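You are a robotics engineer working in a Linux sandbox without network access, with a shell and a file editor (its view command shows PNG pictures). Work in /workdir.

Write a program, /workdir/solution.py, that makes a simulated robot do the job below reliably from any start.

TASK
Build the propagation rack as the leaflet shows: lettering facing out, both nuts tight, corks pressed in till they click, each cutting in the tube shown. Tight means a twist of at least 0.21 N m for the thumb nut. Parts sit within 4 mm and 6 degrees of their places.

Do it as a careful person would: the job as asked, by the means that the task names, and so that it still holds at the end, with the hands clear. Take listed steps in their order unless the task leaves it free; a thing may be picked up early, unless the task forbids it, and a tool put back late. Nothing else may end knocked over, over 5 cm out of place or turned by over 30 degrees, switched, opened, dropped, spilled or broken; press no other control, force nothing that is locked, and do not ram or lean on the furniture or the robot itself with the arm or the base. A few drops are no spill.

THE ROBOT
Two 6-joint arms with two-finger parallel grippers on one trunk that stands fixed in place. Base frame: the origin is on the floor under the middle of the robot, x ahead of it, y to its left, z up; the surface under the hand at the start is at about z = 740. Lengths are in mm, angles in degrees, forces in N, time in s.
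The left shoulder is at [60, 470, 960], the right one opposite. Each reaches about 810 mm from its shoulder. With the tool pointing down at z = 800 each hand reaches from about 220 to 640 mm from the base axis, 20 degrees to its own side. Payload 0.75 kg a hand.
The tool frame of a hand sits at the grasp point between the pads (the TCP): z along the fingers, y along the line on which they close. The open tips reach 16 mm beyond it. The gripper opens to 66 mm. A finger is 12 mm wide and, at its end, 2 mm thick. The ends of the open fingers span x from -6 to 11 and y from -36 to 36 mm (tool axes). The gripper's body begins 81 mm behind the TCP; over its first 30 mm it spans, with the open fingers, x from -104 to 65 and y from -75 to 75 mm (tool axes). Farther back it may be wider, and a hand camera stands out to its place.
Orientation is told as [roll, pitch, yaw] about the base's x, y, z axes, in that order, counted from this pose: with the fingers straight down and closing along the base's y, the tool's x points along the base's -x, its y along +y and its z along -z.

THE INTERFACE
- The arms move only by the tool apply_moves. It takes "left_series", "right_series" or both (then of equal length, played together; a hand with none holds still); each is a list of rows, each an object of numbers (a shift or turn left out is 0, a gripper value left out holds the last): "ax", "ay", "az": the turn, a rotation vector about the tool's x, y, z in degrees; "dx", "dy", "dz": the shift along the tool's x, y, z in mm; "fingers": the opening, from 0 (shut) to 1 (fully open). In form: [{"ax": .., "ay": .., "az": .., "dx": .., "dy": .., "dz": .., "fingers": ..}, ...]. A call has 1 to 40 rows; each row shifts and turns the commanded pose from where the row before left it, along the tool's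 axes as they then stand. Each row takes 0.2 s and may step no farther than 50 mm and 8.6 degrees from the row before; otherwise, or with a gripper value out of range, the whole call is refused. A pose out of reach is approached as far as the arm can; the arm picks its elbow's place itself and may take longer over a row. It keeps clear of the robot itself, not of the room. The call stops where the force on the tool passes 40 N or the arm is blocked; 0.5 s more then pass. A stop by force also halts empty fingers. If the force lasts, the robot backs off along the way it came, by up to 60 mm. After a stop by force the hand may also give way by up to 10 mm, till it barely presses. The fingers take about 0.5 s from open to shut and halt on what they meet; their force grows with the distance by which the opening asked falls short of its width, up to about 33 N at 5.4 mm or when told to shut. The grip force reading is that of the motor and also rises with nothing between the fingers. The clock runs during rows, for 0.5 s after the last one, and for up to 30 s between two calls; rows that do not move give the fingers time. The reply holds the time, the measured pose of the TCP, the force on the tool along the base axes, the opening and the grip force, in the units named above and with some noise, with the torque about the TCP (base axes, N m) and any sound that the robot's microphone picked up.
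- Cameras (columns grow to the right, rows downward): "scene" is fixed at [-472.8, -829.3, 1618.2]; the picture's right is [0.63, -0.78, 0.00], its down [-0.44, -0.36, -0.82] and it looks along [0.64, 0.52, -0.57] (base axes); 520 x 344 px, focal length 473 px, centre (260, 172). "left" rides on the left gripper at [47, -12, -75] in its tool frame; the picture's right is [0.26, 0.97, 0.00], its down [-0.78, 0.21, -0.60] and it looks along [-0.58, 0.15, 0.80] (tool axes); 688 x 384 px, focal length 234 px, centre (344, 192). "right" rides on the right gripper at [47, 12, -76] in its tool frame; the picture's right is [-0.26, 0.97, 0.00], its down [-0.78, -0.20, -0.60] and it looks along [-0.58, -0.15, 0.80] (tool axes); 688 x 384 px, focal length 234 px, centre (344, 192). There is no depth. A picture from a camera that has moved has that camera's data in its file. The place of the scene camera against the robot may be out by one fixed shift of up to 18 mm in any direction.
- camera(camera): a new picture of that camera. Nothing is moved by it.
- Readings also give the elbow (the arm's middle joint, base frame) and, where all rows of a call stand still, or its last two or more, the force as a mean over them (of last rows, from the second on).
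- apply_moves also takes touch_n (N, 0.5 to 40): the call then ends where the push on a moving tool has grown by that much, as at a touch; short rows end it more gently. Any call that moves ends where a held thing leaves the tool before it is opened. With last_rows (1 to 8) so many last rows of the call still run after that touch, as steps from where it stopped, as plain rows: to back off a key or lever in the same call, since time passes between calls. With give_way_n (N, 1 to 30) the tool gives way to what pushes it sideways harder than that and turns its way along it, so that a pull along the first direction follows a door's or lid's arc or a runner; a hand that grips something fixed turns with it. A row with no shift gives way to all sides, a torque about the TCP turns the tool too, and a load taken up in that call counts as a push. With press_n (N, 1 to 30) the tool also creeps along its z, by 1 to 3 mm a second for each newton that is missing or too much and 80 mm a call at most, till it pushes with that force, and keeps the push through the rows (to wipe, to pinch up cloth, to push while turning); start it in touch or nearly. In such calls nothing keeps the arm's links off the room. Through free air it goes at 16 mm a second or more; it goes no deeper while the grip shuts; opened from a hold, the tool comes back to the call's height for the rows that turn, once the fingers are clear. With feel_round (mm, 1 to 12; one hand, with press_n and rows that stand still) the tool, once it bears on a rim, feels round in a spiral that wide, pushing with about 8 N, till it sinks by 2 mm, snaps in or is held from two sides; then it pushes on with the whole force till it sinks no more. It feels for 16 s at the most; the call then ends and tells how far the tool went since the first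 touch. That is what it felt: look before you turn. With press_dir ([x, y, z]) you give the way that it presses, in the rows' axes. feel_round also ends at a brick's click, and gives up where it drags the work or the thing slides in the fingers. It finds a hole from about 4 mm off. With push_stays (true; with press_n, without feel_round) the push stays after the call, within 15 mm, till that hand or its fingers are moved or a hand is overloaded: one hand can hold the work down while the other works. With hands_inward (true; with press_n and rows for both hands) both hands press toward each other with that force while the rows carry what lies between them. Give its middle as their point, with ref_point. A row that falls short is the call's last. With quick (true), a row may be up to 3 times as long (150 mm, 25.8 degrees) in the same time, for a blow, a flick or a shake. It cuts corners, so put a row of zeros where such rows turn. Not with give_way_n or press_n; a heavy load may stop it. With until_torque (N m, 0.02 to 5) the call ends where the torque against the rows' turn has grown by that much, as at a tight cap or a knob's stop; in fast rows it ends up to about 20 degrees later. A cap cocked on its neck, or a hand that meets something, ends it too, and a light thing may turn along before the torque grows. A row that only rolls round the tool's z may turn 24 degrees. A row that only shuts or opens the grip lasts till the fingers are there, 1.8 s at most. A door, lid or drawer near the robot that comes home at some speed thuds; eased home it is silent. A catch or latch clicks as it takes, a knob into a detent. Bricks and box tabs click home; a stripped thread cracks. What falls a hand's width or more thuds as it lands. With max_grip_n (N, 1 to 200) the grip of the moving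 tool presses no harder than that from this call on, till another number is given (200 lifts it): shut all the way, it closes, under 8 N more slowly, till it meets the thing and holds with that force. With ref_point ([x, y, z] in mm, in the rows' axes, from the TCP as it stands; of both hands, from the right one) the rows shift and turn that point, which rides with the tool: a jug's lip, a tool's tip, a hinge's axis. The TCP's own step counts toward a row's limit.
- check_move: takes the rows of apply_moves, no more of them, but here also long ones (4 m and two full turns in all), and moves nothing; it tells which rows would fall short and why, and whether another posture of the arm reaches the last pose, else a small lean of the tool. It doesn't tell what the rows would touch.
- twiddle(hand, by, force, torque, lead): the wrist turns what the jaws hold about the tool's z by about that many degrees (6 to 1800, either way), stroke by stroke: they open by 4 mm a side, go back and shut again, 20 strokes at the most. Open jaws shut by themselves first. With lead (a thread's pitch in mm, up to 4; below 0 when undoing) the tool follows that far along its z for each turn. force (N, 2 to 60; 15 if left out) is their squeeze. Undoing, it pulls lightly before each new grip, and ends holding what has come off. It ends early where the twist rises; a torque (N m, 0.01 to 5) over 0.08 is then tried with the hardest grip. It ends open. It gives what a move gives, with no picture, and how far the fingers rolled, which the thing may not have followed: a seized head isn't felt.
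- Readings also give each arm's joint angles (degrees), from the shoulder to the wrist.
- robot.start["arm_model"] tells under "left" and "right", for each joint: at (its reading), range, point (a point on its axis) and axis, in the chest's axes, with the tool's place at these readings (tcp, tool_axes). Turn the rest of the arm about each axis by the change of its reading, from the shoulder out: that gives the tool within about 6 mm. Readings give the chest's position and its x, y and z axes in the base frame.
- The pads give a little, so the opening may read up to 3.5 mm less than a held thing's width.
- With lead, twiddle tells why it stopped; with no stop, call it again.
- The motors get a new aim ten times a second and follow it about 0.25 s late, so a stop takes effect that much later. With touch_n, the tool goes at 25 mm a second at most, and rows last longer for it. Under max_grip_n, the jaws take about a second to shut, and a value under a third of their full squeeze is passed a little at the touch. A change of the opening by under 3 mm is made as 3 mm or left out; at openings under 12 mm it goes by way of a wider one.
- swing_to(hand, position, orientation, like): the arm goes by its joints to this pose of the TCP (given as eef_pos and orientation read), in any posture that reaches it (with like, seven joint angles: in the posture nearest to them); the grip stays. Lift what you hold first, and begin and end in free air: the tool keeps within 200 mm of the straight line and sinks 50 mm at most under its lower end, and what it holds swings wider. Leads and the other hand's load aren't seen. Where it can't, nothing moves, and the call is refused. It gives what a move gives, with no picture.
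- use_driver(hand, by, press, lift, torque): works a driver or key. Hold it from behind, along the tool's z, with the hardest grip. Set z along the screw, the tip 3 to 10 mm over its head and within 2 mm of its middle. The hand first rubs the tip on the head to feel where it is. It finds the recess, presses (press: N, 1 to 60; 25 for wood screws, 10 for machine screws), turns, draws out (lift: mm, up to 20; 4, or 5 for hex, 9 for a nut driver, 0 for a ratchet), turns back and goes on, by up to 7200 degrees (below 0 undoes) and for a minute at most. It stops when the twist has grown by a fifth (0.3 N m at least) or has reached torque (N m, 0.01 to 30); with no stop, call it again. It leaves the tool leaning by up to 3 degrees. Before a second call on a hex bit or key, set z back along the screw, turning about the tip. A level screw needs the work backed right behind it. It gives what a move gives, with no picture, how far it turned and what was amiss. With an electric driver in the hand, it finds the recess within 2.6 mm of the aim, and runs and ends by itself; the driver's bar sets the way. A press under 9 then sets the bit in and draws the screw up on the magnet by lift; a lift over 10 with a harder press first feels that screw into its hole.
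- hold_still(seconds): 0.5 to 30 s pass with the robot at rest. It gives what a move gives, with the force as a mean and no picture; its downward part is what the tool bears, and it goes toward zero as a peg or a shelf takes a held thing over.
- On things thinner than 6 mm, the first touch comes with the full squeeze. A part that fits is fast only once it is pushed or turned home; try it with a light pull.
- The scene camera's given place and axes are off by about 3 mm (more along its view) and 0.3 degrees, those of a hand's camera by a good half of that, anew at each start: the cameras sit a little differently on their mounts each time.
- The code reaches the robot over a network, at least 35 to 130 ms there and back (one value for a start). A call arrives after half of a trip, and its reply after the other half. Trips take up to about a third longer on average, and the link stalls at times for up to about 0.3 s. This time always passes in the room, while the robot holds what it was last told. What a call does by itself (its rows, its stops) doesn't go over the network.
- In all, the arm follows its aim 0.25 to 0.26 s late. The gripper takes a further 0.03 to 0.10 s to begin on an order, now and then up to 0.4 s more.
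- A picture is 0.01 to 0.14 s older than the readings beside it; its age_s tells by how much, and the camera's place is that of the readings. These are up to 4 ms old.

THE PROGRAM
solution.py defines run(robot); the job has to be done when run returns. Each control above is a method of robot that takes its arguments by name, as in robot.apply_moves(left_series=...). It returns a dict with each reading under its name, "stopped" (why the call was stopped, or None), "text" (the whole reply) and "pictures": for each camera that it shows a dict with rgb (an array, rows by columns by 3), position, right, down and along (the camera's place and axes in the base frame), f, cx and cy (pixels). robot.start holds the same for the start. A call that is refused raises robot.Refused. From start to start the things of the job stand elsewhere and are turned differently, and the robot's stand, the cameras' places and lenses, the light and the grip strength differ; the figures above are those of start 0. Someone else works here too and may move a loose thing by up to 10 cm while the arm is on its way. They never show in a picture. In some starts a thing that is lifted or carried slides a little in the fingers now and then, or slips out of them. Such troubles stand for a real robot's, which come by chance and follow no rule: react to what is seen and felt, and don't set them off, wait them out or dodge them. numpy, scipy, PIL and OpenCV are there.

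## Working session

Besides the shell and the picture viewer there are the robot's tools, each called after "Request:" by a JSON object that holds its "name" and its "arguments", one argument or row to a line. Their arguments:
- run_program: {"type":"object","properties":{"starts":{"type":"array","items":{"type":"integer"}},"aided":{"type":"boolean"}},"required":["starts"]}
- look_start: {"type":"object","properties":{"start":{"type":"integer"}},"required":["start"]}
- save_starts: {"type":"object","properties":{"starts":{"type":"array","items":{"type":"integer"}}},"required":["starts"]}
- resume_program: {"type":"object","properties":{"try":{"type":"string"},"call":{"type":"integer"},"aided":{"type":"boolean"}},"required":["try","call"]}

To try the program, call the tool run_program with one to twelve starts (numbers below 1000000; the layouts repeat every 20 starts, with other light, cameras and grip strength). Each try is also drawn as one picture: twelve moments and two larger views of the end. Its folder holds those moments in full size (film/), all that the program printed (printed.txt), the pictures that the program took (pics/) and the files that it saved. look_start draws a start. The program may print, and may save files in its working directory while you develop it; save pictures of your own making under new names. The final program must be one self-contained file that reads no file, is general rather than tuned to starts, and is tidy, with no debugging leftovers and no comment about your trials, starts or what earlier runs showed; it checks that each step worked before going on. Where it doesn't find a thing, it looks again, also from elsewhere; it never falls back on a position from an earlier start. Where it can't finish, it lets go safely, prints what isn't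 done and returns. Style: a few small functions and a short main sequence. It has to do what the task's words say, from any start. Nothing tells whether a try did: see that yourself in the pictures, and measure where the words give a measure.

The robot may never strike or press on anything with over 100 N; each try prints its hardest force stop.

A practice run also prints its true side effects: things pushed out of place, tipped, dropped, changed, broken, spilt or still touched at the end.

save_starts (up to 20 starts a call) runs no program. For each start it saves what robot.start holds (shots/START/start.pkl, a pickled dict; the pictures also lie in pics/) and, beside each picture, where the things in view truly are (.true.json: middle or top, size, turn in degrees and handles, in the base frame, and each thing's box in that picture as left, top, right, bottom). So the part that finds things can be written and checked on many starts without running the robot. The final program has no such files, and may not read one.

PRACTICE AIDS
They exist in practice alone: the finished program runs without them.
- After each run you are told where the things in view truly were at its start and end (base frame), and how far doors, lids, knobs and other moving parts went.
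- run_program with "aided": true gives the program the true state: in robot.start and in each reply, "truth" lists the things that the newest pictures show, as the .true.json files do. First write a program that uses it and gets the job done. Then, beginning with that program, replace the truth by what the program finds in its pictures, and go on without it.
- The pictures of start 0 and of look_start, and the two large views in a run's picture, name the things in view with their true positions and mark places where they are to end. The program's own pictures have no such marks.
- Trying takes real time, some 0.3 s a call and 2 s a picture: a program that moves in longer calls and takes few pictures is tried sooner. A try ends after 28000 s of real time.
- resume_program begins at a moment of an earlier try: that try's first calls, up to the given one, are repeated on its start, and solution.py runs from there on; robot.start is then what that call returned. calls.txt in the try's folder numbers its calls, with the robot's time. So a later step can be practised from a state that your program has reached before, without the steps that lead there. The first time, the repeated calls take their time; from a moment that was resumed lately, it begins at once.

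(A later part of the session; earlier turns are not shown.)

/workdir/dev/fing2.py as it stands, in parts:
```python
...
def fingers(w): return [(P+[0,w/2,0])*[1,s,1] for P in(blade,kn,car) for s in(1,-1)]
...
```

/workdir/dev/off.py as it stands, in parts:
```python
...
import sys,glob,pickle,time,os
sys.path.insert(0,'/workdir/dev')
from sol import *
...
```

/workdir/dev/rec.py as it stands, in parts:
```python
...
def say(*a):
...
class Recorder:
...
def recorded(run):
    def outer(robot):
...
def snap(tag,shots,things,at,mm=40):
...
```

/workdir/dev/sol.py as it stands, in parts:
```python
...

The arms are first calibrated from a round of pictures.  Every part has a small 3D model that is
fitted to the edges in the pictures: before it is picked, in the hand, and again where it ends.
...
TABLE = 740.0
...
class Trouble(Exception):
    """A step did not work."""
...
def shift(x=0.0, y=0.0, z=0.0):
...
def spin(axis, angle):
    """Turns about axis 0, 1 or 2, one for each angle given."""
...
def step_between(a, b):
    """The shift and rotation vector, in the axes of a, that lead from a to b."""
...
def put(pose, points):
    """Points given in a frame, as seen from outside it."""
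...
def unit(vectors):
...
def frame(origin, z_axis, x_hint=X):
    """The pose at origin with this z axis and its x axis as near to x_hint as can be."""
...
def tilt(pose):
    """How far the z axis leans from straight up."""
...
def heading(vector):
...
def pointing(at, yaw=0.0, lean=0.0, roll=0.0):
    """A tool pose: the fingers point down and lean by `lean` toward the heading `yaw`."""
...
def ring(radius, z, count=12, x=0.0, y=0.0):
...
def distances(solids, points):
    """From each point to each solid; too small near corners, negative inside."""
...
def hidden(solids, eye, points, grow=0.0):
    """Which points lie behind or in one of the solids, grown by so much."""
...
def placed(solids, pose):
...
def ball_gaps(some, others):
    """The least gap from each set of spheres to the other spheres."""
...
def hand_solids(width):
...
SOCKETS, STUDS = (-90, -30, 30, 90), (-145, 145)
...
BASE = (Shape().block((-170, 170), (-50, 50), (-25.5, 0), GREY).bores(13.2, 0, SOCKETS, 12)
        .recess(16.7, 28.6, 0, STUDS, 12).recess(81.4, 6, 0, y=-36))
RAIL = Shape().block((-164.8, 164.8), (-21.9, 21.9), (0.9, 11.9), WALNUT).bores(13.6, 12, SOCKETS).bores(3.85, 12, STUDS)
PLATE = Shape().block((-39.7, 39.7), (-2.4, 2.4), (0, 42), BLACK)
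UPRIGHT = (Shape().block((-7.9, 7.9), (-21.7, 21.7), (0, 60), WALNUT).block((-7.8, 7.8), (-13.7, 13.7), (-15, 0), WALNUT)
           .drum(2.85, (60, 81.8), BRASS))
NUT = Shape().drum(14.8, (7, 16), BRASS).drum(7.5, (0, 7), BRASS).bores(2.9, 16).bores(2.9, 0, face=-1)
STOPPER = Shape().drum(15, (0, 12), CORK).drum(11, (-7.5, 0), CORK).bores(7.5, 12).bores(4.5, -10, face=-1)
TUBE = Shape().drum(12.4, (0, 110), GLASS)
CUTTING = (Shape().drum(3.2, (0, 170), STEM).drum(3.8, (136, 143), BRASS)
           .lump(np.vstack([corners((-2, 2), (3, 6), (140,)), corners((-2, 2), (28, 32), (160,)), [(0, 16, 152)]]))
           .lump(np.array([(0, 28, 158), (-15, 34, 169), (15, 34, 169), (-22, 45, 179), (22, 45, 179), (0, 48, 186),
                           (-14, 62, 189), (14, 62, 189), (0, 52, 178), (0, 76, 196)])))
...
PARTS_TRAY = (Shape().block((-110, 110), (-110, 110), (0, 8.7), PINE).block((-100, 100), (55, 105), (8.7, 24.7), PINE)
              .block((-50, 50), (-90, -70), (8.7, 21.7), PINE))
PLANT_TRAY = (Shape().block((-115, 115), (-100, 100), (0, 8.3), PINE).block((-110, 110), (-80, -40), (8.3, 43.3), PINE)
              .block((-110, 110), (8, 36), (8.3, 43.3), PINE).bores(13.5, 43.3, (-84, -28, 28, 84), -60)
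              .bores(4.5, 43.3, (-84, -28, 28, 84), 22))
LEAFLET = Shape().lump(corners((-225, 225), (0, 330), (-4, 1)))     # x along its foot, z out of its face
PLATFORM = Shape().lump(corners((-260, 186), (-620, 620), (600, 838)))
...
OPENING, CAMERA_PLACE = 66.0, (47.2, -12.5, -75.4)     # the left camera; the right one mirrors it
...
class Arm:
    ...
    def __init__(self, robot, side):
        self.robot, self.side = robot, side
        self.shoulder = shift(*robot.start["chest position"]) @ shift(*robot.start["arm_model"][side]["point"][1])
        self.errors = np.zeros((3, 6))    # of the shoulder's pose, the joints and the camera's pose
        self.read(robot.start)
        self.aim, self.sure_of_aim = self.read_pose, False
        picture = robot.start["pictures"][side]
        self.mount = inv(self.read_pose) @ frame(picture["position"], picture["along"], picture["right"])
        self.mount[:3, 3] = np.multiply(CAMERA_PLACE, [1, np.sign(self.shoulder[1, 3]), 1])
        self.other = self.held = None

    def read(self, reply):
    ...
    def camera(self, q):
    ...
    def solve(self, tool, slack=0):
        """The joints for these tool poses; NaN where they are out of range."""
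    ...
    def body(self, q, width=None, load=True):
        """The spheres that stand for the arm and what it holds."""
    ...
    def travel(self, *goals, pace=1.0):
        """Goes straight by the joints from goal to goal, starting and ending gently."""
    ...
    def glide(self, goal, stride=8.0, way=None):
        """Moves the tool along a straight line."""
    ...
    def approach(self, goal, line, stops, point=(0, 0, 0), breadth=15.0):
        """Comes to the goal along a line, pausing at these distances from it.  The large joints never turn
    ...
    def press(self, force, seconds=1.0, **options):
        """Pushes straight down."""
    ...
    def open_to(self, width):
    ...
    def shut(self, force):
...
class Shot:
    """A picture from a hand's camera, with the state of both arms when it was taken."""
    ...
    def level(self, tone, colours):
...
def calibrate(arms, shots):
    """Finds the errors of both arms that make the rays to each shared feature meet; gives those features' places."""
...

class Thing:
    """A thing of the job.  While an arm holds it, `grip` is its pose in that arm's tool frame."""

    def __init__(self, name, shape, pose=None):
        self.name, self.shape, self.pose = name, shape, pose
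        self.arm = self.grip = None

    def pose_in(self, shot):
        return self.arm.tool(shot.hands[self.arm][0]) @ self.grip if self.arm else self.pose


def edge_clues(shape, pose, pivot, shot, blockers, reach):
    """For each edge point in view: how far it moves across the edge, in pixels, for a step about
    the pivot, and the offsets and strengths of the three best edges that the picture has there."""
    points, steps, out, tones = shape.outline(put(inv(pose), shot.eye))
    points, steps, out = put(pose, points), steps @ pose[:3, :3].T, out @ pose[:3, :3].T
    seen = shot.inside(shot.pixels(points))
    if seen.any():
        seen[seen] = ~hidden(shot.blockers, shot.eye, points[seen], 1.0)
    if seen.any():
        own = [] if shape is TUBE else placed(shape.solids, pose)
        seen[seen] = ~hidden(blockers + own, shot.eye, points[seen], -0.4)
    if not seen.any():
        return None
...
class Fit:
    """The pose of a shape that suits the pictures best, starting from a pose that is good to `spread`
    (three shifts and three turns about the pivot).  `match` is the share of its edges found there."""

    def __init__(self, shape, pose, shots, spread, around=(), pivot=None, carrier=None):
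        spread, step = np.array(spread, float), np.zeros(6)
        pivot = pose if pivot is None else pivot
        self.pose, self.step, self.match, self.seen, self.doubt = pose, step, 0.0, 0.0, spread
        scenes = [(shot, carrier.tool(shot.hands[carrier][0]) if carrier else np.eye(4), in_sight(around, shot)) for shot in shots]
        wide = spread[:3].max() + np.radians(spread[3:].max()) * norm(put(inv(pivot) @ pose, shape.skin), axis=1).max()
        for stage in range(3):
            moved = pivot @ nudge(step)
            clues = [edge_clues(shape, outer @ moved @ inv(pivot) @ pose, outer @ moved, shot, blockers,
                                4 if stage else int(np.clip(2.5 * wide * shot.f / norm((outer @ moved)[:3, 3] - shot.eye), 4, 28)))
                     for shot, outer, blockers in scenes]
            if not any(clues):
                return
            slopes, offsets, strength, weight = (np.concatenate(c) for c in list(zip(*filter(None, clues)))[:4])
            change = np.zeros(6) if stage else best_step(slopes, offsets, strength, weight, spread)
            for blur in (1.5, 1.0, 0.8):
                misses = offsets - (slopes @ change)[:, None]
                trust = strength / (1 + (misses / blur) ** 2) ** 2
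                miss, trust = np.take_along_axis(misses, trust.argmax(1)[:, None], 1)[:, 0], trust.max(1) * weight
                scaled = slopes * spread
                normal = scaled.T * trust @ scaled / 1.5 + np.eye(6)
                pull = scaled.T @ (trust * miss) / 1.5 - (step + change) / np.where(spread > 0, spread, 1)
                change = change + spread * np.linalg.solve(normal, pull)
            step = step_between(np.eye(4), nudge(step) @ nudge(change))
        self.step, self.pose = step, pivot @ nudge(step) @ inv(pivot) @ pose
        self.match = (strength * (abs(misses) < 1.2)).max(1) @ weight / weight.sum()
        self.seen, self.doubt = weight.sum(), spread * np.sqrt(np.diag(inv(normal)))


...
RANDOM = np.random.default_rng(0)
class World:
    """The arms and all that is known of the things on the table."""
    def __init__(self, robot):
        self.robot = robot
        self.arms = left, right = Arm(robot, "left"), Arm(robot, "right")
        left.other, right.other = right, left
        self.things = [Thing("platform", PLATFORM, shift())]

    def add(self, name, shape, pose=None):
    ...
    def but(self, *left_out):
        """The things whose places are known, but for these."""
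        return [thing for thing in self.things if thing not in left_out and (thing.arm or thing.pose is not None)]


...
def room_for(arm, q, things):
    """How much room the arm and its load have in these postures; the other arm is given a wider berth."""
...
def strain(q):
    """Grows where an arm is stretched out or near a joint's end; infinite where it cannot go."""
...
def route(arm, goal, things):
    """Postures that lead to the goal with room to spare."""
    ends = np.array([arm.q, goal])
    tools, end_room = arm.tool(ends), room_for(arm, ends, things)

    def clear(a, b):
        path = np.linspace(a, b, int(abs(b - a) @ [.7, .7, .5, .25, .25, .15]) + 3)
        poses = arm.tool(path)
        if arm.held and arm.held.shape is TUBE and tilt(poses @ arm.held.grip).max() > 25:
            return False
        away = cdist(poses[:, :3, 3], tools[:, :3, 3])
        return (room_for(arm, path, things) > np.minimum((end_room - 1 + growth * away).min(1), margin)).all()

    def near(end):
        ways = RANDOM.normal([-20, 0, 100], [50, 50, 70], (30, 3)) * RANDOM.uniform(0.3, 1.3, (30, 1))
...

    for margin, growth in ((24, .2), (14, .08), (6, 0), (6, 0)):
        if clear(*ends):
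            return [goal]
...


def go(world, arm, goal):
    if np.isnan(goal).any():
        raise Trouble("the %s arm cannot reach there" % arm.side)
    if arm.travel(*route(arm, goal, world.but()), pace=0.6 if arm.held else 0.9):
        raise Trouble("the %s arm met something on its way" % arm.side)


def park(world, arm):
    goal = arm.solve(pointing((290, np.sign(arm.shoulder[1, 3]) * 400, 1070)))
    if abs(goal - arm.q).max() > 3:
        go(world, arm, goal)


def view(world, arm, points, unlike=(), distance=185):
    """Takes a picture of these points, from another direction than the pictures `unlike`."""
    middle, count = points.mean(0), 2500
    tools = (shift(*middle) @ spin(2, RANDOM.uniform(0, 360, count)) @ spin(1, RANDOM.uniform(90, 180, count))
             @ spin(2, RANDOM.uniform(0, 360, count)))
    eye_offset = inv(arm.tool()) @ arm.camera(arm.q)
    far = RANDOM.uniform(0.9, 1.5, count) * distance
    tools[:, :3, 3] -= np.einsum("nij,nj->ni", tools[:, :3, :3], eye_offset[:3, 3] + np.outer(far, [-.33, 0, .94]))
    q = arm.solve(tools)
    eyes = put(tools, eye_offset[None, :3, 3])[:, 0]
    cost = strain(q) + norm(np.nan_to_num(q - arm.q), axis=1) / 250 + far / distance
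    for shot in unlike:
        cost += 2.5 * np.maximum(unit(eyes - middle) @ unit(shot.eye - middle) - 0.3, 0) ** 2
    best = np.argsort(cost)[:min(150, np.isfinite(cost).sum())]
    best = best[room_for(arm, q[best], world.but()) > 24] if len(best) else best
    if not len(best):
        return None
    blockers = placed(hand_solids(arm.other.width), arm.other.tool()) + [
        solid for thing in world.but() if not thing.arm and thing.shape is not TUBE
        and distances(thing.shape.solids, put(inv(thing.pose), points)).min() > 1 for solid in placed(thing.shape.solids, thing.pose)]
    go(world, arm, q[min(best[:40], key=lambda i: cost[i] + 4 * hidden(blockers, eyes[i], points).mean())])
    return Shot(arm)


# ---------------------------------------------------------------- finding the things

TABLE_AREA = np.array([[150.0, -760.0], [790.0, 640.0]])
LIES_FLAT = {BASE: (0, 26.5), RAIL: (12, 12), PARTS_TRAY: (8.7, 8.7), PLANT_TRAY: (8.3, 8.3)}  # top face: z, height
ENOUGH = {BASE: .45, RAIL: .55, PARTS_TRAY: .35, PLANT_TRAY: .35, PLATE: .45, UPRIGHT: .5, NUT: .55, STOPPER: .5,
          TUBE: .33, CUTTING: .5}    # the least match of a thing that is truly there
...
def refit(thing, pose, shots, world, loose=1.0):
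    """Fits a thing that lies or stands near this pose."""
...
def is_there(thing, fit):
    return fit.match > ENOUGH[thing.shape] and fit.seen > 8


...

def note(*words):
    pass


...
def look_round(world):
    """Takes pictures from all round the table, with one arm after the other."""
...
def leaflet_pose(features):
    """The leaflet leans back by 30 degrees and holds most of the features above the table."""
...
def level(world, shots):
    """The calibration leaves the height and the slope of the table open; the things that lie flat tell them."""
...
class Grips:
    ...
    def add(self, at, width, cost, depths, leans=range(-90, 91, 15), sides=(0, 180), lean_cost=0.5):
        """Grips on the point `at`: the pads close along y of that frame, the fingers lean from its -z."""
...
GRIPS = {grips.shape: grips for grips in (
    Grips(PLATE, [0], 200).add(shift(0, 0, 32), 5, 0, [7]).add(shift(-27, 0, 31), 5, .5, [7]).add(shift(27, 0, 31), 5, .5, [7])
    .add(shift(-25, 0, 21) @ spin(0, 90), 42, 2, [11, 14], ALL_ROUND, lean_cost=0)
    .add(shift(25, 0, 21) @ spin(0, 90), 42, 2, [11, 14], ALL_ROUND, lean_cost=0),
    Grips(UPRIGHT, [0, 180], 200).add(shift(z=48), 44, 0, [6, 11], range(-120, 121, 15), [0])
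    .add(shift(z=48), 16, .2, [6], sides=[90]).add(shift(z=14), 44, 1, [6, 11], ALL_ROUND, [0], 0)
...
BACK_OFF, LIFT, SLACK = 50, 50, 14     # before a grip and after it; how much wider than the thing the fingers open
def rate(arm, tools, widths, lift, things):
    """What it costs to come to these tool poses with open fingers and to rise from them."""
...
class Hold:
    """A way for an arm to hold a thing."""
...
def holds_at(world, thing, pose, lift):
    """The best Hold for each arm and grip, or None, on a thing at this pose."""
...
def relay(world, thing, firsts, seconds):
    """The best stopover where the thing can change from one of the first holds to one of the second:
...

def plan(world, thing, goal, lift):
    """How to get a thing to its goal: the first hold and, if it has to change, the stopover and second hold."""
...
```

```bash
cd /workdir && python3 - <<'E'
p='src/40_fit.py'; s=open(p).read()
a=s.index('class Thing:'); b=s.index('def edge_clues')
s=s[:a]+'''class Thing:
    """A thing of the job.  While an arm holds it, `grip` is its pose in that arm's tool frame."""

    def __init__(self, name, shape, pose=None):
        self.name, self.shape, self.rest = name, shape, pose
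        self.arm = self.grip = self.width = None

    @property
    def pose(self):
        return self.arm.tool() @ self.grip if self.arm else self.rest

    @pose.setter
    def pose(self, pose):
        self.rest, self.grip = pose, inv(self.arm.tool()) @ pose if self.arm else None

    def pose_in(self, shot):
        return self.arm.tool(shot.hands[self.arm][0]) @ self.grip if self.arm else self.rest

    def points(self):
        return put(self.pose, self.shape.skin[::3])


'''+s[b:]
s=s.replace('''        self.pose, self.step, self.match, self.seen, self.doubt = pose, step, 0.0, 0.0, spread
''','''        self.pose, self.step, self.match, self.worst, self.seen, self.doubt = pose, step, 0.0, 0.0, 0.0, spread
''').replace('''        self.match = (strength * (abs(misses) < 1.2)).max(1) @ weight / weight.sum()
''','''        found = (strength * (abs(misses) < 1.2)).max(1) * weight
        self.match, firsts = found.sum() / weight.sum(), np.cumsum([0] + [len(clue[0]) for clue in clues if clue])[:-1]
        self.worst = ((np.add.reduceat(found, firsts) + 3 * self.match) / (np.add.reduceat(weight, firsts) + 3)).min()
''').replace("`match` is the share of its edges found there.","`match` is the share of its edges found there,\n    `worst` that share in the picture that suits least.")
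open(p,'w').write(s)

p='src/45_world.py'; s=open(p).read()
s=s.replace('''        self.things = [Thing("platform", PLATFORM, shift())]
''','''        self.things, self.rack = [Thing("platform", PLATFORM, shift())], []     # the rack: the base and all that is on it
''').replace("thing not in left_out and (thing.arm or thing.pose is not None)]","thing not in left_out and thing.pose is not None]")
s=s.replace('''    for margin, growth in ((24, .2), (14, .08), (6, 0), (6, 0)):
''','''    for margin, growth in ((24, .2), (14, .08), (6, 0), (6, 0)) if end_room[1] > 0 else ():
''')
a=s.index('def go(')
s=s[:a]+'''def go(world, arm, goal):
    if np.isnan(goal).any():
        raise Trouble("the %s arm cannot reach there" % arm.side)
    arm.travel(*route(arm, goal, world.but()), pace=0.6 if arm.held else 0.9)


def park(world, arm):
    goal = arm.solve(pointing((280, np.sign(arm.shoulder[1, 3]) * 430, 1070)))
    if abs(goal - arm.q).max() > 3:
        go(world, arm, goal)


def view(world, arm, points, eyes=(), avoid=None, distance=185):
    """Takes a picture of these points, if it can, from another direction than from these eyes."""
    middle, count = points.mean(0), 4000
    tools = (shift(*middle) @ spin(2, RANDOM.uniform(0, 360, count)) @ spin(1, RANDOM.uniform(80, 180, count))
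             @ spin(2, RANDOM.uniform(0, 360, count)))
    far = RANDOM.choice([.9, 1, 1.1, 1.2, 1.35, 1.5, 1.8, 2.3], count) * distance
    tools[:, :3, 3] -= np.einsum("nij,nj->ni", tools[:, :3, :3], arm.mount[:3, 3] + np.outer(far, [-.33, 0, .94]))
    q, places = arm.solve(tools), (tools @ arm.mount)[:, :3, 3]
    cost = strain(q) + norm(np.nan_to_num(q - arm.q), axis=1) / 300 + far / distance
    for eye in eyes:
        cost += 2.5 * np.maximum(unit(places - middle) @ unit(eye - middle) - 0.3, 0) ** 2
    blockers = placed(hand_solids(arm.other.width), arm.other.tool()) + [
        solid for thing in world.but() if not thing.arm and thing.shape is not TUBE
        and distances(thing.shape.solids, put(inv(thing.pose), points)).min() > 1 for solid in placed(thing.shape.solids, thing.pose)]
    best = np.argsort(cost)[:min(250, np.isfinite(cost).sum())]
    if len(best):
        best = best[(room_for(arm, q[best], world.but()) > 24) & (avoid is None or ball_gaps(arm.body(q[best]), avoid) > 15)]
    for i in sorted(best[:40], key=lambda i: cost[i] + 4 * hidden(blockers, places[i], points).mean())[:4]:
        try:
            way = route(arm, q[i], world.but())
        except Trouble:
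            continue
        arm.travel(*way, pace=0.9)
        return [Shot(arm)]
    return []


'''
open(p,'w').write(s)

p='src/60_plan.py'; s=open(p).read()
a=s.index('def plan(')
s=s[:a]+'''def goal_for_hold(world, thing, goal, lift):
    """The goal, turned as suits the hand that holds the thing, and the cost of that."""
    poses = goal @ GRIPS[thing.shape].turns
    cost = rate(thing.arm, poses @ inv(thing.grip), np.full(len(poses), thing.width), lift, world.but(thing))
    return poses[cost.argmin()], cost.min()


def plan(world, thing, goal, lift):
    """How to get a thing to its goal: the first hold and, if it has to change, the stopover and second hold."""
    if thing.arm:
        firsts = [Hold(thing.arm, inv(thing.grip), thing.width, 0)]
        cost, first = goal_for_hold(world, thing, goal, lift)[1] / 4, firsts[0]
    if not thing.arm or cost > 6:
        lasts = holds_at(world, thing, goal, lift)
    if not thing.arm:
        firsts = holds_at(world, thing, thing.pose, LIFT)
        cost, first = min(((a.cost + b.cost, a) for a, b in zip(firsts, lasts) if a and b),
                          key=lambda way: way[0], default=(np.inf, None))
    other = relay(world, thing, firsts, lasts) if cost > 6 else (np.inf,)
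    note("  plan", thing.name, cost, other[0])
    if min(cost, other[0]) == np.inf:
        raise Trouble("no grip brings the %s to its place" % thing.name)
    return (first, None, None) if cost < other[0] + 1 else other[1:]


'''
open(p,'w').write(s)
p='src/50_find.py'; s=open(p).read()
s=s.replace('''def note(*words):
    pass
''','').rstrip()+'\n\n\n'
s=s.replace("    return fit.match > ENOUGH[thing.shape] and fit.seen > 8","    return fit.match > ENOUGH[thing.shape] and fit.seen > 8")
open(p,'w').write(s)
E
cat > dev/build.py <<'E'
"""build.py [dev-script...|-]: joins src/*.py into solution.py. With arguments: recorder + scripts appended. Without: note()/snap() lines stripped."""
import glob,sys,os,re
os.chdir('/workdir')
text=''.join(open(f).read().rstrip()+'\n\n\n' for f in sorted(glob.glob('src/*.py'))).rstrip()+'\n'
open('dev/sol.py','w').write(text+'\ndef note(*a): pass\ndef snap(*a): pass\n')
if len(sys.argv)>1:
    text+='\n\n'+open('dev/rec.py').read()
    for f in sys.argv[1:]:
        if f!='-': text+='\n'+open(f).read()
    text+='\nrun=recorded(run)\n'
else:
    text=re.sub(r'(?m)^\s*(note|snap)\(.*\n','',text)
open('solution.py','w').write(text)
print(text.count('\n'),'lines')
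E
cat > src/70_handle.py <<'E'
# ---------------------------------------------------------------- taking and putting

class Lost(Trouble):
    """A thing is not where it was thought to be."""

    def __init__(self, thing):
        super().__init__("the %s is not where it was" % thing.name)
        self.thing = thing


def confirm(world, thing, shots, loose=0.7):
    """Corrects a thing's pose from new pictures; the rack moves with its base."""
    fit = refit(thing, thing.pose, shots, world.things, loose)
    if fit.worst < ENOUGH[thing.shape] + 0.1:
        fit = max(fit, refit(thing, thing.pose, shots, world.things, 2.0), key=lambda fit: fit.match)
    note("  confirm", thing.name, fit.step, fit.match, fit.worst, fit.seen)
    if not is_there(thing, fit) or fit.worst < 0.7 * ENOUGH[thing.shape]:
        snap("lost_" + thing.name, shots, world.but(), thing.points().mean(0), 70)
        raise Lost(thing)
    for part in world.rack[1:] if thing.shape is BASE else ():
        part.pose = fit.pose @ inv(thing.pose) @ part.pose
    thing.pose = fit.pose


def check_hold(thing):
    if not max(thing.width - 5, 1.2) < thing.arm.width < thing.width + 3:
        raise Lost(thing)


def take(world, thing, hold):
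    """Takes a thing from where it rests, or from the other hand."""
    arm, giver = hold.arm, thing.arm
    if not giver:
        park(world, arm.other)
    arm.open_to(OPENING)
    ready = lambda: arm.solve(thing.pose @ hold.tool @ shift(z=-BACK_OFF), 6)
    shots = view(world, arm, thing.points(), [arm.camera(ready())[:3, 3]])
    arm.open_to(min(hold.width + SLACK, OPENING))
    go(world, arm, ready())
    shots.append(Shot(arm))
    confirm(world, thing, shots)
    tool = thing.pose @ hold.tool
    note("take", thing.name, arm.side, "lean", tilt(tool @ spin(0, 180)), "width", hold.width)
    snap("take_" + thing.name, shots, world.but(), put(tool, [0, 0, 10]), 45)
    arm.approach(tool, tool[:3, 2], (22, 12, 5, 0))
    miss = step_between(tool, arm.tool())
    arm.shut(GRIPS[thing.shape].force)
    note("  shut", miss, arm.width)
    if not max(hold.width - 5, 1.2) < arm.width < hold.width + 3:
        back_off(arm, hold.width)
        raise Lost(thing)
    if giver:
        let_go(thing)
    thing.arm, thing.width, thing.grip, arm.held = arm, hold.width, shift(-miss[0], 0, -miss[2]) @ inv(hold.tool), thing
    if giver:
        park(world, giver)
    else:
        arm.glide(shift(z=LIFT) @ arm.tool(), 5)
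    check_hold(thing)


def back_off(arm, width):
    arm.open_to(width + SLACK)
    arm.glide(arm.tool() @ shift(z=-BACK_OFF))


def let_go(thing):
    arm, thing.rest = thing.arm, thing.pose
    thing.arm = arm.held = None
    back_off(arm, thing.width)


def see_in_hand(world, thing, shots):
    """Measures how the thing sits between the fingers."""
    arm, pivot = thing.arm, shift(2, 0, 8)
    check_hold(thing)
    fit = Fit(thing.shape, thing.grip, shots, [1.5, 1, 1.5, .7, 2, .7], world.but(thing), pivot, arm)
    if fit.worst < ENOUGH[thing.shape] + 0.15:
        slid = Fit(thing.shape, thing.grip, shots, [4, 1, 4, 1, 8, 1], world.but(thing), pivot, arm)
        fit = slid if slid.match > fit.match + 0.05 else fit
    note("  in hand", fit.step, fit.match, fit.worst, fit.seen, "doubt", fit.doubt)
    thing.grip = fit.pose


def put_down(world, thing, pose):
    arm = thing.arm
    go(world, arm, arm.solve(shift(z=30) @ pose @ inv(thing.grip), 6))
    shots = view(world, arm.other, thing.points(), [arm.camera(arm.q)[:3, 3]]) + [Shot(arm)]
    see_in_hand(world, thing, shots)
    arm.approach(pose @ inv(thing.grip), -Z, (10, 4, 0, -1.5))
    note("  down", step_between(pose, thing.pose))
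    let_go(thing)


def fetch(world, thing, goal, lift):
    """Gets the thing into a hand that can bring it to the goal."""
    for _ in range(4):
        first, stop, second = plan(world, thing, goal, lift)
        if not thing.arm:
            take(world, thing, first)
        if second is None:
            return
        if put(stop, thing.shape.skin)[:, 2].min() < TABLE + 5:
            put_down(world, thing, stop)
        else:
            go(world, thing.arm, thing.arm.solve(stop @ first.tool))
            check_hold(thing)
            take(world, thing, second)
    raise Trouble("no grip brings the %s to its place" % thing.name)
E
cat > src/80_build.py <<'E'
# ---------------------------------------------------------------- putting the parts in their places

ABOVE = 20     # a part is lined up this far above its hole


class Seat:
    """The place of a part: its hosts, its pose on the first of them, and how far it goes into its holes."""

    def __init__(self, part, hosts, offset, entries, force):
        self.part, self.hosts, self.offset, self.entries, self.force = part, hosts, offset, entries, force

    def goal(self):
        if self.part.shape is RAIL:
            a, b = [put(upright.pose, [0, 0, 60]) for upright in self.hosts]
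            return frame((a + b) / 2, Z, b - a)
        return frame(put(self.hosts[0].pose, self.offset), Z, self.hosts[0].pose[:3, 0])

    def miss(self):
        """How the part's pose differs from the goal."""
        steps = [step_between(goal, self.part.pose) for goal in self.goal() @ GRIPS[self.part.shape].turns]
        return min(steps, key=lambda step: abs(step[5]))


def line_up(world, seat):
    """Holds the part over its place and measures both with both cameras; gives the goal."""
    part, arm, height = seat.part, seat.part.arm, seat.entries[0] + ABOVE
    goal = goal_for_hold(world, part, seat.goal(), height)[0]
    turn, tip = inv(seat.goal()) @ goal, part.shape.skin[:, 2].min()
    way = arm.solve(np.array([shift(z=up) @ goal @ inv(part.grip) for up in (height, height / 2, 0)]), 6)
    go(world, arm, way[0])
    shots = []
    for x in STUDS if part.shape is RAIL else [0]:
        points = put(goal, np.vstack([ring(10, tip + height + up, 6, x) for up in (-ABOVE, 5)]))
        shots += view(world, arm.other, points, [arm.camera(arm.q)[:3, 3]], np.vstack(arm.body(way, OPENING)))
    shots.append(Shot(arm))
    confirm(world, world.rack[0], shots, 0.6)
    for host in seat.hosts:
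        if host.shape is not BASE:
            fit = refit(host, host.pose, shots, world.things, 0.3)
            note("  host", host.name, fit.step, fit.match, fit.seen)
            host.pose = fit.pose if is_there(host, fit) else host.pose
    anchor = next((host for host in world.rack if host.shape is RAIL), world.rack[0])
    for shot in shots:
        fit = Fit(anchor.shape, anchor.pose, [shot], [.8, .8, .8, .1, .1, .1], world.but(anchor), shift(*points.mean(0)))
        note("  anchor", fit.step[:3], fit.match, fit.seen)
        shot.pose = anchor.pose @ inv(fit.pose) @ shot.pose
        shot.eye = shot.pose[:3, 3]
    see_in_hand(world, part, shots)
    snap("up_" + part.name, shots, world.but(), points.mean(0), 40)
    return seat.goal() @ turn


def insert(seat, goal):
    """Lowers the part into its holes, feeling for them where it catches; tells whether it got down."""
    part, arm = seat.part, seat.part.arm
    tip = put(part.grip, [0, 0, part.shape.skin[:, 2].min()])
    breadth = max(np.ptp(part.shape.skin[:, 0]) / 2, 15)
    height = lambda: (part.pose - goal)[2, 3]
    arm.approach(shift(z=seat.entries[0]) @ goal @ inv(part.grip), -Z, (10, 7, 5, 3, 1.5), tip, breadth)
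    note("  above", step_between(goal @ shift(z=part.shape.skin[:, 2].min()), part.pose @ shift(z=part.shape.skin[:, 2].min())))
    for _ in range(len(seat.entries) + 1):
        reply = arm.press(seat.force, 1.5 + height() / 25)
        note("  pressed", step_between(goal, part.pose), reply)
        if height() < 2.5:
            return True
        before = height()
        reply = arm.press(seat.force, feel_round=4)
        note("  felt", step_between(goal, part.pose), reply)
        if before - height() < 2:
            break
    return False


def install(world, seat):
    part = seat.part
    fetch(world, part, seat.goal(), seat.entries[0] + ABOVE)
    arm = part.arm
    for _ in range(4):
        goal = line_up(world, seat)
        if insert(seat, goal):
            break
        snap("stuck_" + part.name, [Shot(arm.other), Shot(arm)], world.but(), put(goal, [0, 0, seat.entries[0]]), 45)
        arm.glide(shift(z=seat.entries[0] + ABOVE - (part.pose - goal)[2, 3]) @ arm.tool(), 5)
    else:
        raise Trouble("the %s does not go in" % part.name)
    return arm


def check_seat(world, seat, arm):
    part = seat.part
    shots = [Shot(arm.other), Shot(arm)]
    confirm(world, world.rack[0], shots, 0.6)
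    part.pose = seat.goal() @ spin(2, heading(inv(seat.goal())[:3, :3] @ part.pose[:3, 0]))
    confirm(world, part, shots)
    note("SEATED", part.name, seat.miss())
    snap("seated_" + part.name, shots, world.but(), put(part.pose, [0, 0, part.shape.skin[:, 2].min() + seat.entries[0]]), 45)
    world.rack.append(part)
E
cat > dev/x_exp.py <<'E'
def setup(robot):
    W=World(robot); shots=look_round(W); F=calibrate(W.arms,shots); W.add('leaflet',LEAFLET,leaflet_pose(F))
    T={}
    for n,k,r in REC.log:
        for t in r.get('truth',[]): T[t['name'],tuple(t['centre'])]=t
    W.things+=true_things(T.values())
    for t in W.things:
        if t.shape in LIES_FLAT: t.pose=Fit(t.shape,t.pose,shots[::2],[4,4,3,.3,.3,.7],W.but(t)).pose
    level(W,shots)
    b=[t for t in W.things if t.name=='base'][0]; tb=[t for t in true_things(T.values()) if t.name=='base'][0]; G=b.pose@inv(tb.pose)
    for t in W.things[2:]:
        if t.shape not in LIES_FLAT: t.pose=G@t.pose
        f=refit(t,t.pose,shots,W.things,1.3); t.pose=refit(t,f.pose,shots,W.things,.6).pose
    W.rack=[b]
    return W
def true_things(truth):
    out=[]
    def P(t,dz): return shift(*t['centre'])@spin(2,t['yaw'])@shift(z=dz)
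    for t in truth:
        n=t['name']; T=None
        if t['tilt']>4: continue
        if n=='rack base': T=Thing('base',BASE,P(t,13.5)); T.pose[2,3]=767
        if n=='rack rail': T=Thing('rail',RAIL,P(t,-6))
        if n=='name plate':
            T=Thing('plate',PLATE,P(t,-21)); out.append(Thing('ltray',PARTS_TRAY,P(t,-30)@shift(y=80)))
        if n=='rack upright': T=Thing('upright',UPRIGHT,P(t,-33))
        if n=='thumb nut': T=Thing('nut',NUT,P(t,-8))
        if n=='bored cork': T=Thing('cork',STOPPER,P(t,-1))
        if n=='rooting tube': T=Thing('tube',TUBE,P(t,-55))
        if 'cutting' in n: T=Thing(n,CUTTING,P(t,-96)@shift(y=-40.7)@spin(0,-3))
        if T: out.append(T)
    tubes=[t for t in out if t.name=='tube']
    if len(tubes)==4:
        p=tubes[0].pose.copy(); p[:3,3]=np.mean([t.pose[:3,3] for t in tubes],0); out.append(Thing('rtray',PLANT_TRAY,p@shift(0,60,-9)))
    return out
E
cat >> dev/rec.py <<'E'
import re
def txt(r): return '| '+' '.join(l for l in r['text'].split('\n') if not re.match(r'(left|right|chest|time)',l))[:330]+' t%.0f'%r['time']+''.join(' F%s'%np.array(r[k]) for k in r if 'mean force' in k)
def note(*a): say(*[np.round(x,2) if isinstance(x,(float,np.floating)) else txt(x) if isinstance(x,dict) else x for x in a])
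SHAPES={k:v for k,v in globals().items() if isinstance(v,Shape)}
def save(W,tag):
    name={v:k for k,v in SHAPES.items()}; say('SAVED',tag,'call',REC.calls)
    pickle.dump(dict(things=[(t.name,name[t.shape],t.rest,t.arm and t.arm.side,t.grip,t.width) for t in W.things],rack=[W.things.index(t) for t in W.rack],
        arms=[(a.errors,a.cast,a.mount,a.aim,a.sure_of_aim,a.shoulder) for a in W.arms]),open('state_%s.pkl'%tag,'wb'))
def restore(robot,blob):
    import base64
    S=pickle.loads(base64.b64decode(blob)); robot.start=dict(robot.start); robot.start.setdefault('pictures',{})
    for s in('left','right'): robot.start['pictures'].setdefault(s,dict(position=[0,0,0],along=[0,0,1],right=[1,0,0]))
    robot.start.setdefault('arm_model',{s:{'point':[0,[0,0,0]]} for s in('left','right')})
    W=World(robot); W.things=[]
    for a,v in zip(W.arms,S['arms']): a.errors,a.cast,a.mount,a.aim,a.sure_of_aim,a.shoulder=v; a.read(robot.start)
    for n,sh,rest,side,grip,width in S['things']:
        t=W.add(n,SHAPES[sh],rest); t.grip,t.width=grip,width
        if side: t.arm=W.arms[side=='right']; t.arm.held=t
    W.rack=[W.things[i] for i in S['rack']]; return W
E
cat > dev/blob.py <<'E'
"""blob.py state.pkl -> dev/x_blob.py"""
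import sys,base64
open('/workdir/dev/x_blob.py','w').write('BLOB=%r\n'%base64.b64encode(open(sys.argv[1],'rb').read()))
E
cat > dev/x_1.py <<'E'
def run(robot):
    W=setup(robot); N=lambda n:[t for t in W.things if t.name==n]; base=N('base')[0]
    ups=sorted(N('upright'),key=lambda t:-t.pose[1,3])
    seats=[Seat(N('plate')[0],[base],(0,-36,-16),[16],6)]+[Seat(u,[base],(x,12,0),[15],6) for u,x in zip(ups,STUDS)]+[Seat(N('rail')[0],ups,None,[22],6)]
    for seat in seats:
        arm=install(W,seat); let_go(seat.part); check_seat(W,seat,arm); save(W,'%d'%len(W.rack))
E
python3 dev/build.py dev/x_exp.py dev/x_1.py; python3 -c "import solution"
```

```text
1519 lines
```

Request:
{"name": "run_program", "arguments": {
  "starts": [0,7],
  "aided": true
}}

```text
start 0: the program ran to its end; ended at 341 s after 195 calls; force stops 0; side effects: pr upright1 is still touched; picture: runs/016_start0/film.png
truly, at the start (base frame, mm): rack base middle [401.0, -90.0, 753.0], turned -86.0 degrees; rack rail middle [258.0, -56.0, 746.0], turned -96.0 degrees; name plate middle [285.0, 255.0, 770.0], turned -90.0 degrees; rack upright middle [445.0, 305.0, 798.0], turned -90.0 degrees; rack upright middle [445.0, 205.0, 798.0], turned -90.0 degrees; rooting tube middle [306.0, -325.0, 804.0], turned -90.0 degrees; green cutting middle [426.0, -437.0, 845.0], turned -90.0 degrees; rooting tube middle [306.0, -381.0, 804.0], turned -90.0 degrees; pink cutting middle [425.0, -325.0, 845.0], turned -90.0 degrees; rooting tube middle [306.0, -437.0, 804.0], turned -90.0 degrees; white cutting middle [426.0, -493.0, 845.0], turned -90.0 degrees; rooting tube middle [307.0, -493.0, 804.0], turned -90.0 degrees; purple cutting middle [425.0, -381.0, 845.0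], turned -90.0 degrees; thumb nut middle [388.0, 263.0, 757.0], turned -88.0 degrees; thumb nut middle [268.0, 181.0, 757.0], turned -69.0 degrees; bored cork middle [335.0, 336.0, 760.0], turned -90.0 degrees
truly, at the end (base frame, mm): rack base middle [401.0, -90.0, 753.0], turned -86.0 degrees; rack rail middle [258.0, -56.0, 746.0], turned -96.0 degrees; name plate middle [365.0, -93.0, 772.0], turned -86.0 degrees; rack upright middle [405.0, 55.0, 800.0], turned -87.0 degrees; rack upright middle [428.0, -236.0, 815.0], turned -86.0 degrees; rooting tube middle [306.0, -325.0, 804.0], turned -90.0 degrees; green cutting middle [426.0, -437.0, 845.0], turned -90.0 degrees; rooting tube middle [306.0, -381.0, 804.0], turned -90.0 degrees; pink cutting middle [425.0, -325.0, 845.0], turned -90.0 degrees; rooting tube middle [306.0, -437.0, 804.0], turned -90.0 degrees; white cutting middle [426.0, -493.0, 845.0], turned -90.0 degrees; rooting tube middle [307.0, -493.0, 804.0], turned -90.0 degrees; purple cutting middle [425.0, -381.0, 845.0], turned -90.0 degrees; thumb nut middle [268.0, 181.0, 757.0], turned -69.0 degrees; bored cork middle [335.0, 336.0, 760.0], turned -90.0 degrees; bored cork middle [335.0, 282.0, 760.0], turned -90.0 degrees
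Traceback (most recent call last):
  File "solution.py", line 1435, in outer
    try: run(REC)
         ~~~^^^^^
  File "solution.py", line 1517, in run
    arm=install(W,seat); let_go(seat.part); check_seat(W,seat,arm); save(W,'%d'%len(W.rack))
  File "solution.py", line 1391, in install
    goal = line_up(world, seat)
  File "solution.py", line 1348, in line_up
    confirm(world, world.rack[0], shots, 0.6)
    ~~~~~~~^^^^^^^^^^^^^^^^^^^^^^^^^^^^^^^^^^
  File "solution.py", line 1220, in confirm
    raise Lost(thing)
<run_path>.Lost: the base is not where it was

start 7: the program ran to its end; ended at 398 s after 234 calls; force stops 0; side effects: pr rail is still touched; picture: runs/016_start7/film.png
truly, at the start (base frame, mm): rack base middle [397.0, -58.0, 753.0], turned -93.0 degrees; rack rail middle [271.0, -88.0, 746.0], turned -85.0 degrees; name plate middle [285.0, 255.0, 770.0], turned -90.0 degrees; rack upright middle [445.0, 305.0, 798.0], turned -90.0 degrees; rack upright middle [445.0, 205.0, 798.0], turned -90.0 degrees; rooting tube middle [279.0, -320.0, 804.0], turned -88.0 degrees; green cutting middle [403.0, -427.0, 845.0], turned -88.0 degrees; rooting tube middle [281.0, -376.0, 804.0], turned -88.0 degrees; pink cutting middle [399.0, -315.0, 845.0], turned -88.0 degrees; rooting tube middle [283.0, -432.0, 804.0], turned -88.0 degrees; white cutting middle [405.0, -483.0, 845.0], turned -88.0 degrees; rooting tube middle [286.0, -488.0, 804.0], turned -88.0 degrees; purple cutting middle [401.0, -371.0, 845.0], turned -88.0 degrees; thumb nut middle [380.0, 262.0, 757.0], turned 93.0 degrees; thumb nut middle [393.0, 182.0, 757.0], turned -102.0 degrees; bored cork middle [335.0, 336.0, 760.0], turned -90.0 degrees
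truly, at the end (base frame, mm): rack base middle [397.0, -58.0, 753.0], turned -93.0 degrees; rack rail middle [411.0, -59.0, 873.0], turned -93.0 degrees; name plate middle [361.0, -57.0, 772.0], turned -93.0 degrees; rack upright middle [416.0, 86.0, 800.0], turned -93.0 degrees; rack upright middle [402.0, -204.0, 800.0], turned -93.0 degrees; rooting tube middle [279.0, -320.0, 804.0], turned -88.0 degrees; green cutting middle [403.0, -427.0, 845.0], turned -88.0 degrees; rooting tube middle [281.0, -376.0, 804.0], turned -88.0 degrees; pink cutting middle [399.0, -315.0, 845.0], turned -88.0 degrees; rooting tube middle [283.0, -432.0, 804.0], turned -88.0 degrees; white cutting middle [405.0, -483.0, 845.0], turned -88.0 degrees; rooting tube middle [286.0, -488.0, 804.0], turned -88.0 degrees; purple cutting middle [401.0, -371.0, 845.0], turned -88.0 degrees; thumb nut middle [379.0, 262.0, 757.0], turned 93.0 degrees; thumb nut middle [393.0, 182.0, 757.0], turned -102.0 degrees; bored cork middle [334.0, 336.0, 760.0], turned -90.0 degrees
Traceback (most recent call last):
  File "solution.py", line 1435, in outer
    try: run(REC)
         ~~~^^^^^
  File "solution.py", line 1517, in run
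    arm=install(W,seat); let_go(seat.part); check_seat(W,seat,arm); save(W,'%d'%len(W.rack))
  File "solution.py", line 1391, in install
    goal = line_up(world, seat)
  File "solution.py", line 1348, in line_up
    confirm(world, world.rack[0], shots, 0.6)
    ~~~~~~~^^^^^^^^^^^^^^^^^^^^^^^^^^^^^^^^^^
  File "solution.py", line 1220, in confirm
    raise Lost(thing)
<run_path>.Lost: the base is not where it was
```

```bash
cd /workdir && grep -v "    stop" runs/016_start0/out.txt | head -42| cut -c1-250; echo; grep -v "    stop" runs/016_start7/out.txt | grep -E "above|pressed|felt|SEAT|confirm base|in hand"| cut -c1-200; ls runs/016_start0/snap runs/016_start7/snap | tr '\n' ' '
```

```text
  plan plate 3.25 inf
  confirm plate [ 0.42 -0.93  0.6  -0.03  0.04  0.05] 0.73 0.71 100.49
take plate left lean 29.77 width 5.0
  shut [ 0.9   0.12 -0.66  1.08  0.65  0.  ] 3.8
  confirm base [-0.56  0.19 -0.14  0.11  0.06  0.67] 0.72 0.7 293.89
  anchor [ 0.44 -0.51  0.6 ] 0.81 186.09
  anchor [-0.23 -0.11 -0.38] 0.83 106.53
  in hand [-0.6   0.1   0.92 -0.36 -0.23 -0.53] 0.81 0.72 118.18 doubt [0.14 0.09 0.48 0.2  0.33 0.16]
  above [-0.64 -0.7  16.5  -0.01 -0.14 -0.28]
  pressed [ 1.73  0.21 -1.94 -0.14 -0.58  0.02] |  t162 F[-4.4   7.15  5.47] F[-3.38 -2.21  2.42]
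  confirm base [-0.24  0.16  0.12  0.08  0.06 -0.07] 0.74 0.66 316.83
  confirm plate [-0.24 -0.14  0.04 -0.53  0.25  0.39] 0.63 0.57 108.64
SEATED plate [-0.33 -0.34  0.04 -0.53  0.25  0.48]
SAVED 2 call 110
  plan upright 1.09 inf
  confirm upright [-1.17 -1.06  1.59 -0.33  0.07 -0.08] 0.7 0.68 224.35
take upright left lean 0.71 width 44.0
  shut [-0.49 -0.54 -1.03  0.31 -0.44  0.2 ] 43.0
  confirm base [ 0.52 -0.01 -0.59 -0.03  0.12 -1.06] 0.68 0.67 309.25
  anchor [ 0.13 -0.52  0.45] 0.77 116.81
  anchor [-0.83 -0.02 -0.42] 0.72 193.98
  in hand [-1.3   0.18  0.37 -2.    0.   -0.2 ] 0.74 0.59 218.39 doubt [0.14 0.08 0.25 0.19 0.18 0.32]
  above [-2.29 -2.3  15.13 -0.67  0.67 -0.19]
  pressed [ 0.25 -0.68 13.71 -0.37  0.16 -0.19] |  t224 F[-5.87  5.65  7.01] F[-0.83 -5.84  1.65]
  felt [ 1.78 -0.5  -0.7  -0.19 -0.45 -0.22] | the left tool went since the first touch: [0.3, -1.1, -14.5] stopped in row 5 (left hand): it sank and bears again, or is held from two sides; the commanded pose is now the measured one t227 F[-2.56  1.5
  pressed [ 1.89 -0.1  -0.91 -0.09 -0.45 -0.21] |  t229 F[-4.52  5.69  7.26] F[-0.45 -0.09  0.16]
  confirm base [ 0.09 -0.61  0.06 -0.02 -0.08  0.46] 0.63 0.32 328.06
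  confirm upright [ 0.46  0.58  0.   -0.18 -0.86 -0.13] 0.68 0.5 174.72
SEATED upright [ 0.91  0.48  0.01 -0.18 -0.85 -0.81]
SAVED 3 call 146
  plan upright inf 3.63
  confirm upright [-0.54 -0.17  0.05  0.32  0.47 -0.74] 0.86 0.84 191.1
take upright left lean 14.73 width 44.0
  shut [-0.18 -0.06  0.28  0.28 -0.33  0.11] 42.8
  in hand [ 0.8  -0.8  -0.7  -0.56 -0.82  0.09] 0.66 0.4 246.42 doubt [0.12 0.09 0.2  0.2  0.16 0.35]
  down [ 1.43  1.83 -1.12  0.32 -0.32  0.19]
  plan upright 1.39 inf
  confirm upright [-1.51 -0.26  2.8  -0.57 -0.05  0.06] 0.74 0.67 269.76
take upright right lean 15.37 width 44.0
  shut [ 0.55  0.55  0.87 -0.86  1.15 -0.12] 42.8
  confirm base [ 0.3   0.36 -0.01 -0.1   0.12  0.21] 0.62 0.24 203.28
Traceback (most recent call last):

  confirm base [-0.21 -0.32  0.18  0.03 -0.14  0.05] 0.78 0.75 335.99
  in hand [-1.42 -0.22 -1.71 -0.29 -0.3  -0.01] 0.85 0.85 118.94 doubt [0.15 0.19 0.44 0.22 0.36 0.29]
  above [-1.38 -0.56 15.68 -0.38  0.37  0.06]
  pressed [ 1.1   0.76  0.27 -0.39 -0.13  0.36] |  t155 F[-5.61  8.08  5.45] F[-2.06 -4.67  0.52]
  confirm base [-0.04  0.11  0.26  0.03  0.1   0.05] 0.79 0.75 351.15
SEATED plate [ 0.72  0.61  0.19  0.43  0.02 -0.09]
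  confirm base [ 0.16 -0.21 -0.8  -0.04  0.03 -0.15] 0.78 0.75 291.12
  in hand [ 0.08 -0.14 -0.87 -0.01 -0.04  0.44] 0.84 0.83 242.1 doubt [0.12 0.08 0.2  0.17 0.18 0.36]
  above [ 0.82  0.67 17.31  0.12 -0.26 -0.07]
  pressed [ 0.73  1.02 14.01  0.12 -0.26 -0.17] |  t211 F[-1.66  1.55  8.28] F[-2.71 -5.97  1.38]
  felt [ 1.51  0.65  0.48  0.31 -0.87 -0.46] | the left tool went since the first touch: [-0.2, 0.2, -13.6] stopped in row 5 (left hand): it sank and bears again, or is held from two sides; the comman
  pressed [ 1.7   0.85  0.38  0.31 -0.97 -0.46] |  t219 F[-1.71  1.95  8.04] F[-1.15 -2.54 -0.77]
  confirm base [-0.04  0.07  0.16 -0.03  0.06  0.06] 0.75 0.73 300.45
SEATED upright [ 0.6   0.42  0.05 -0.22 -0.3  -0.59]
  in hand [ 0.33 -0.55 -1.11 -0.4  -0.09  0.26] 0.77 0.65 214.21 doubt [0.11 0.09 0.22 0.19 0.23 0.32]
  confirm base [-0.23  0.27  0.22  0.1   0.02 -0.01] 0.77 0.73 315.19
  in hand [-0.15  0.32 -0.04  0.74 -0.06 -0.12] 0.67 0.58 189.26 doubt [0.13 0.13 0.24 0.26 0.22 0.33]
  above [ 0.1   0.37 17.5   0.23  0.42 -0.01]
  pressed [ 0.46 -0.03  0.93  0.21  0.52 -0.02] |  t342 F[-1.98  6.97  1.23] F[1.01 1.69 6.7 ]
  confirm base [ 0.27  0.09 -0.11  0.11 -0.08 -0.07] 0.76 0.71 327.99
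SEATED upright [ 1.07  0.52 -0.39  0.21 -0.58 -0.15]
  confirm base [ 0.01 -0.12 -0.27  0.   -0.    0.1 ] 0.63 0.27 192.13
runs/016_start0/snap: 001_take_plate.png 002_up_plate.png 003_seated_plate.png 004_take_upright.png 005_up_upright.png 006_seated_upright.png 007_take_upright.png 008_take_upright.png 009_lost_base.png  runs/016_start7/snap: 001_take_plate.png 002_up_plate.png 003_seated_plate.png 004_take_upright.png 005_up_upright.png 006_seated_upright.png 007_take_upright.png 008_take_upright.png 009_up_upright.png 010_seated_upright.png 011_take_rail.png 012_lost_base.png 
```

```bash
cd /workdir && cat > dev/vs.py <<'E'
"""vs.py out files...: stacks pictures vertically"""
import sys,cv2,numpy as np
ims=[cv2.imread(f) for f in sys.argv[2:]]; w=max(i.shape[1] for i in ims)
cv2.imwrite(sys.argv[1],np.vstack([np.pad(i,((0,3),(0,w-i.shape[1]),(0,0))) for i in ims]))
E
python3 dev/vs.py /tmp/v.png runs/016_start0/snap/009_lost_base.png runs/016_start0/snap/005_up_upright.png runs/016_start7/snap/012_lost_base.png
```

```text
(no output)
```

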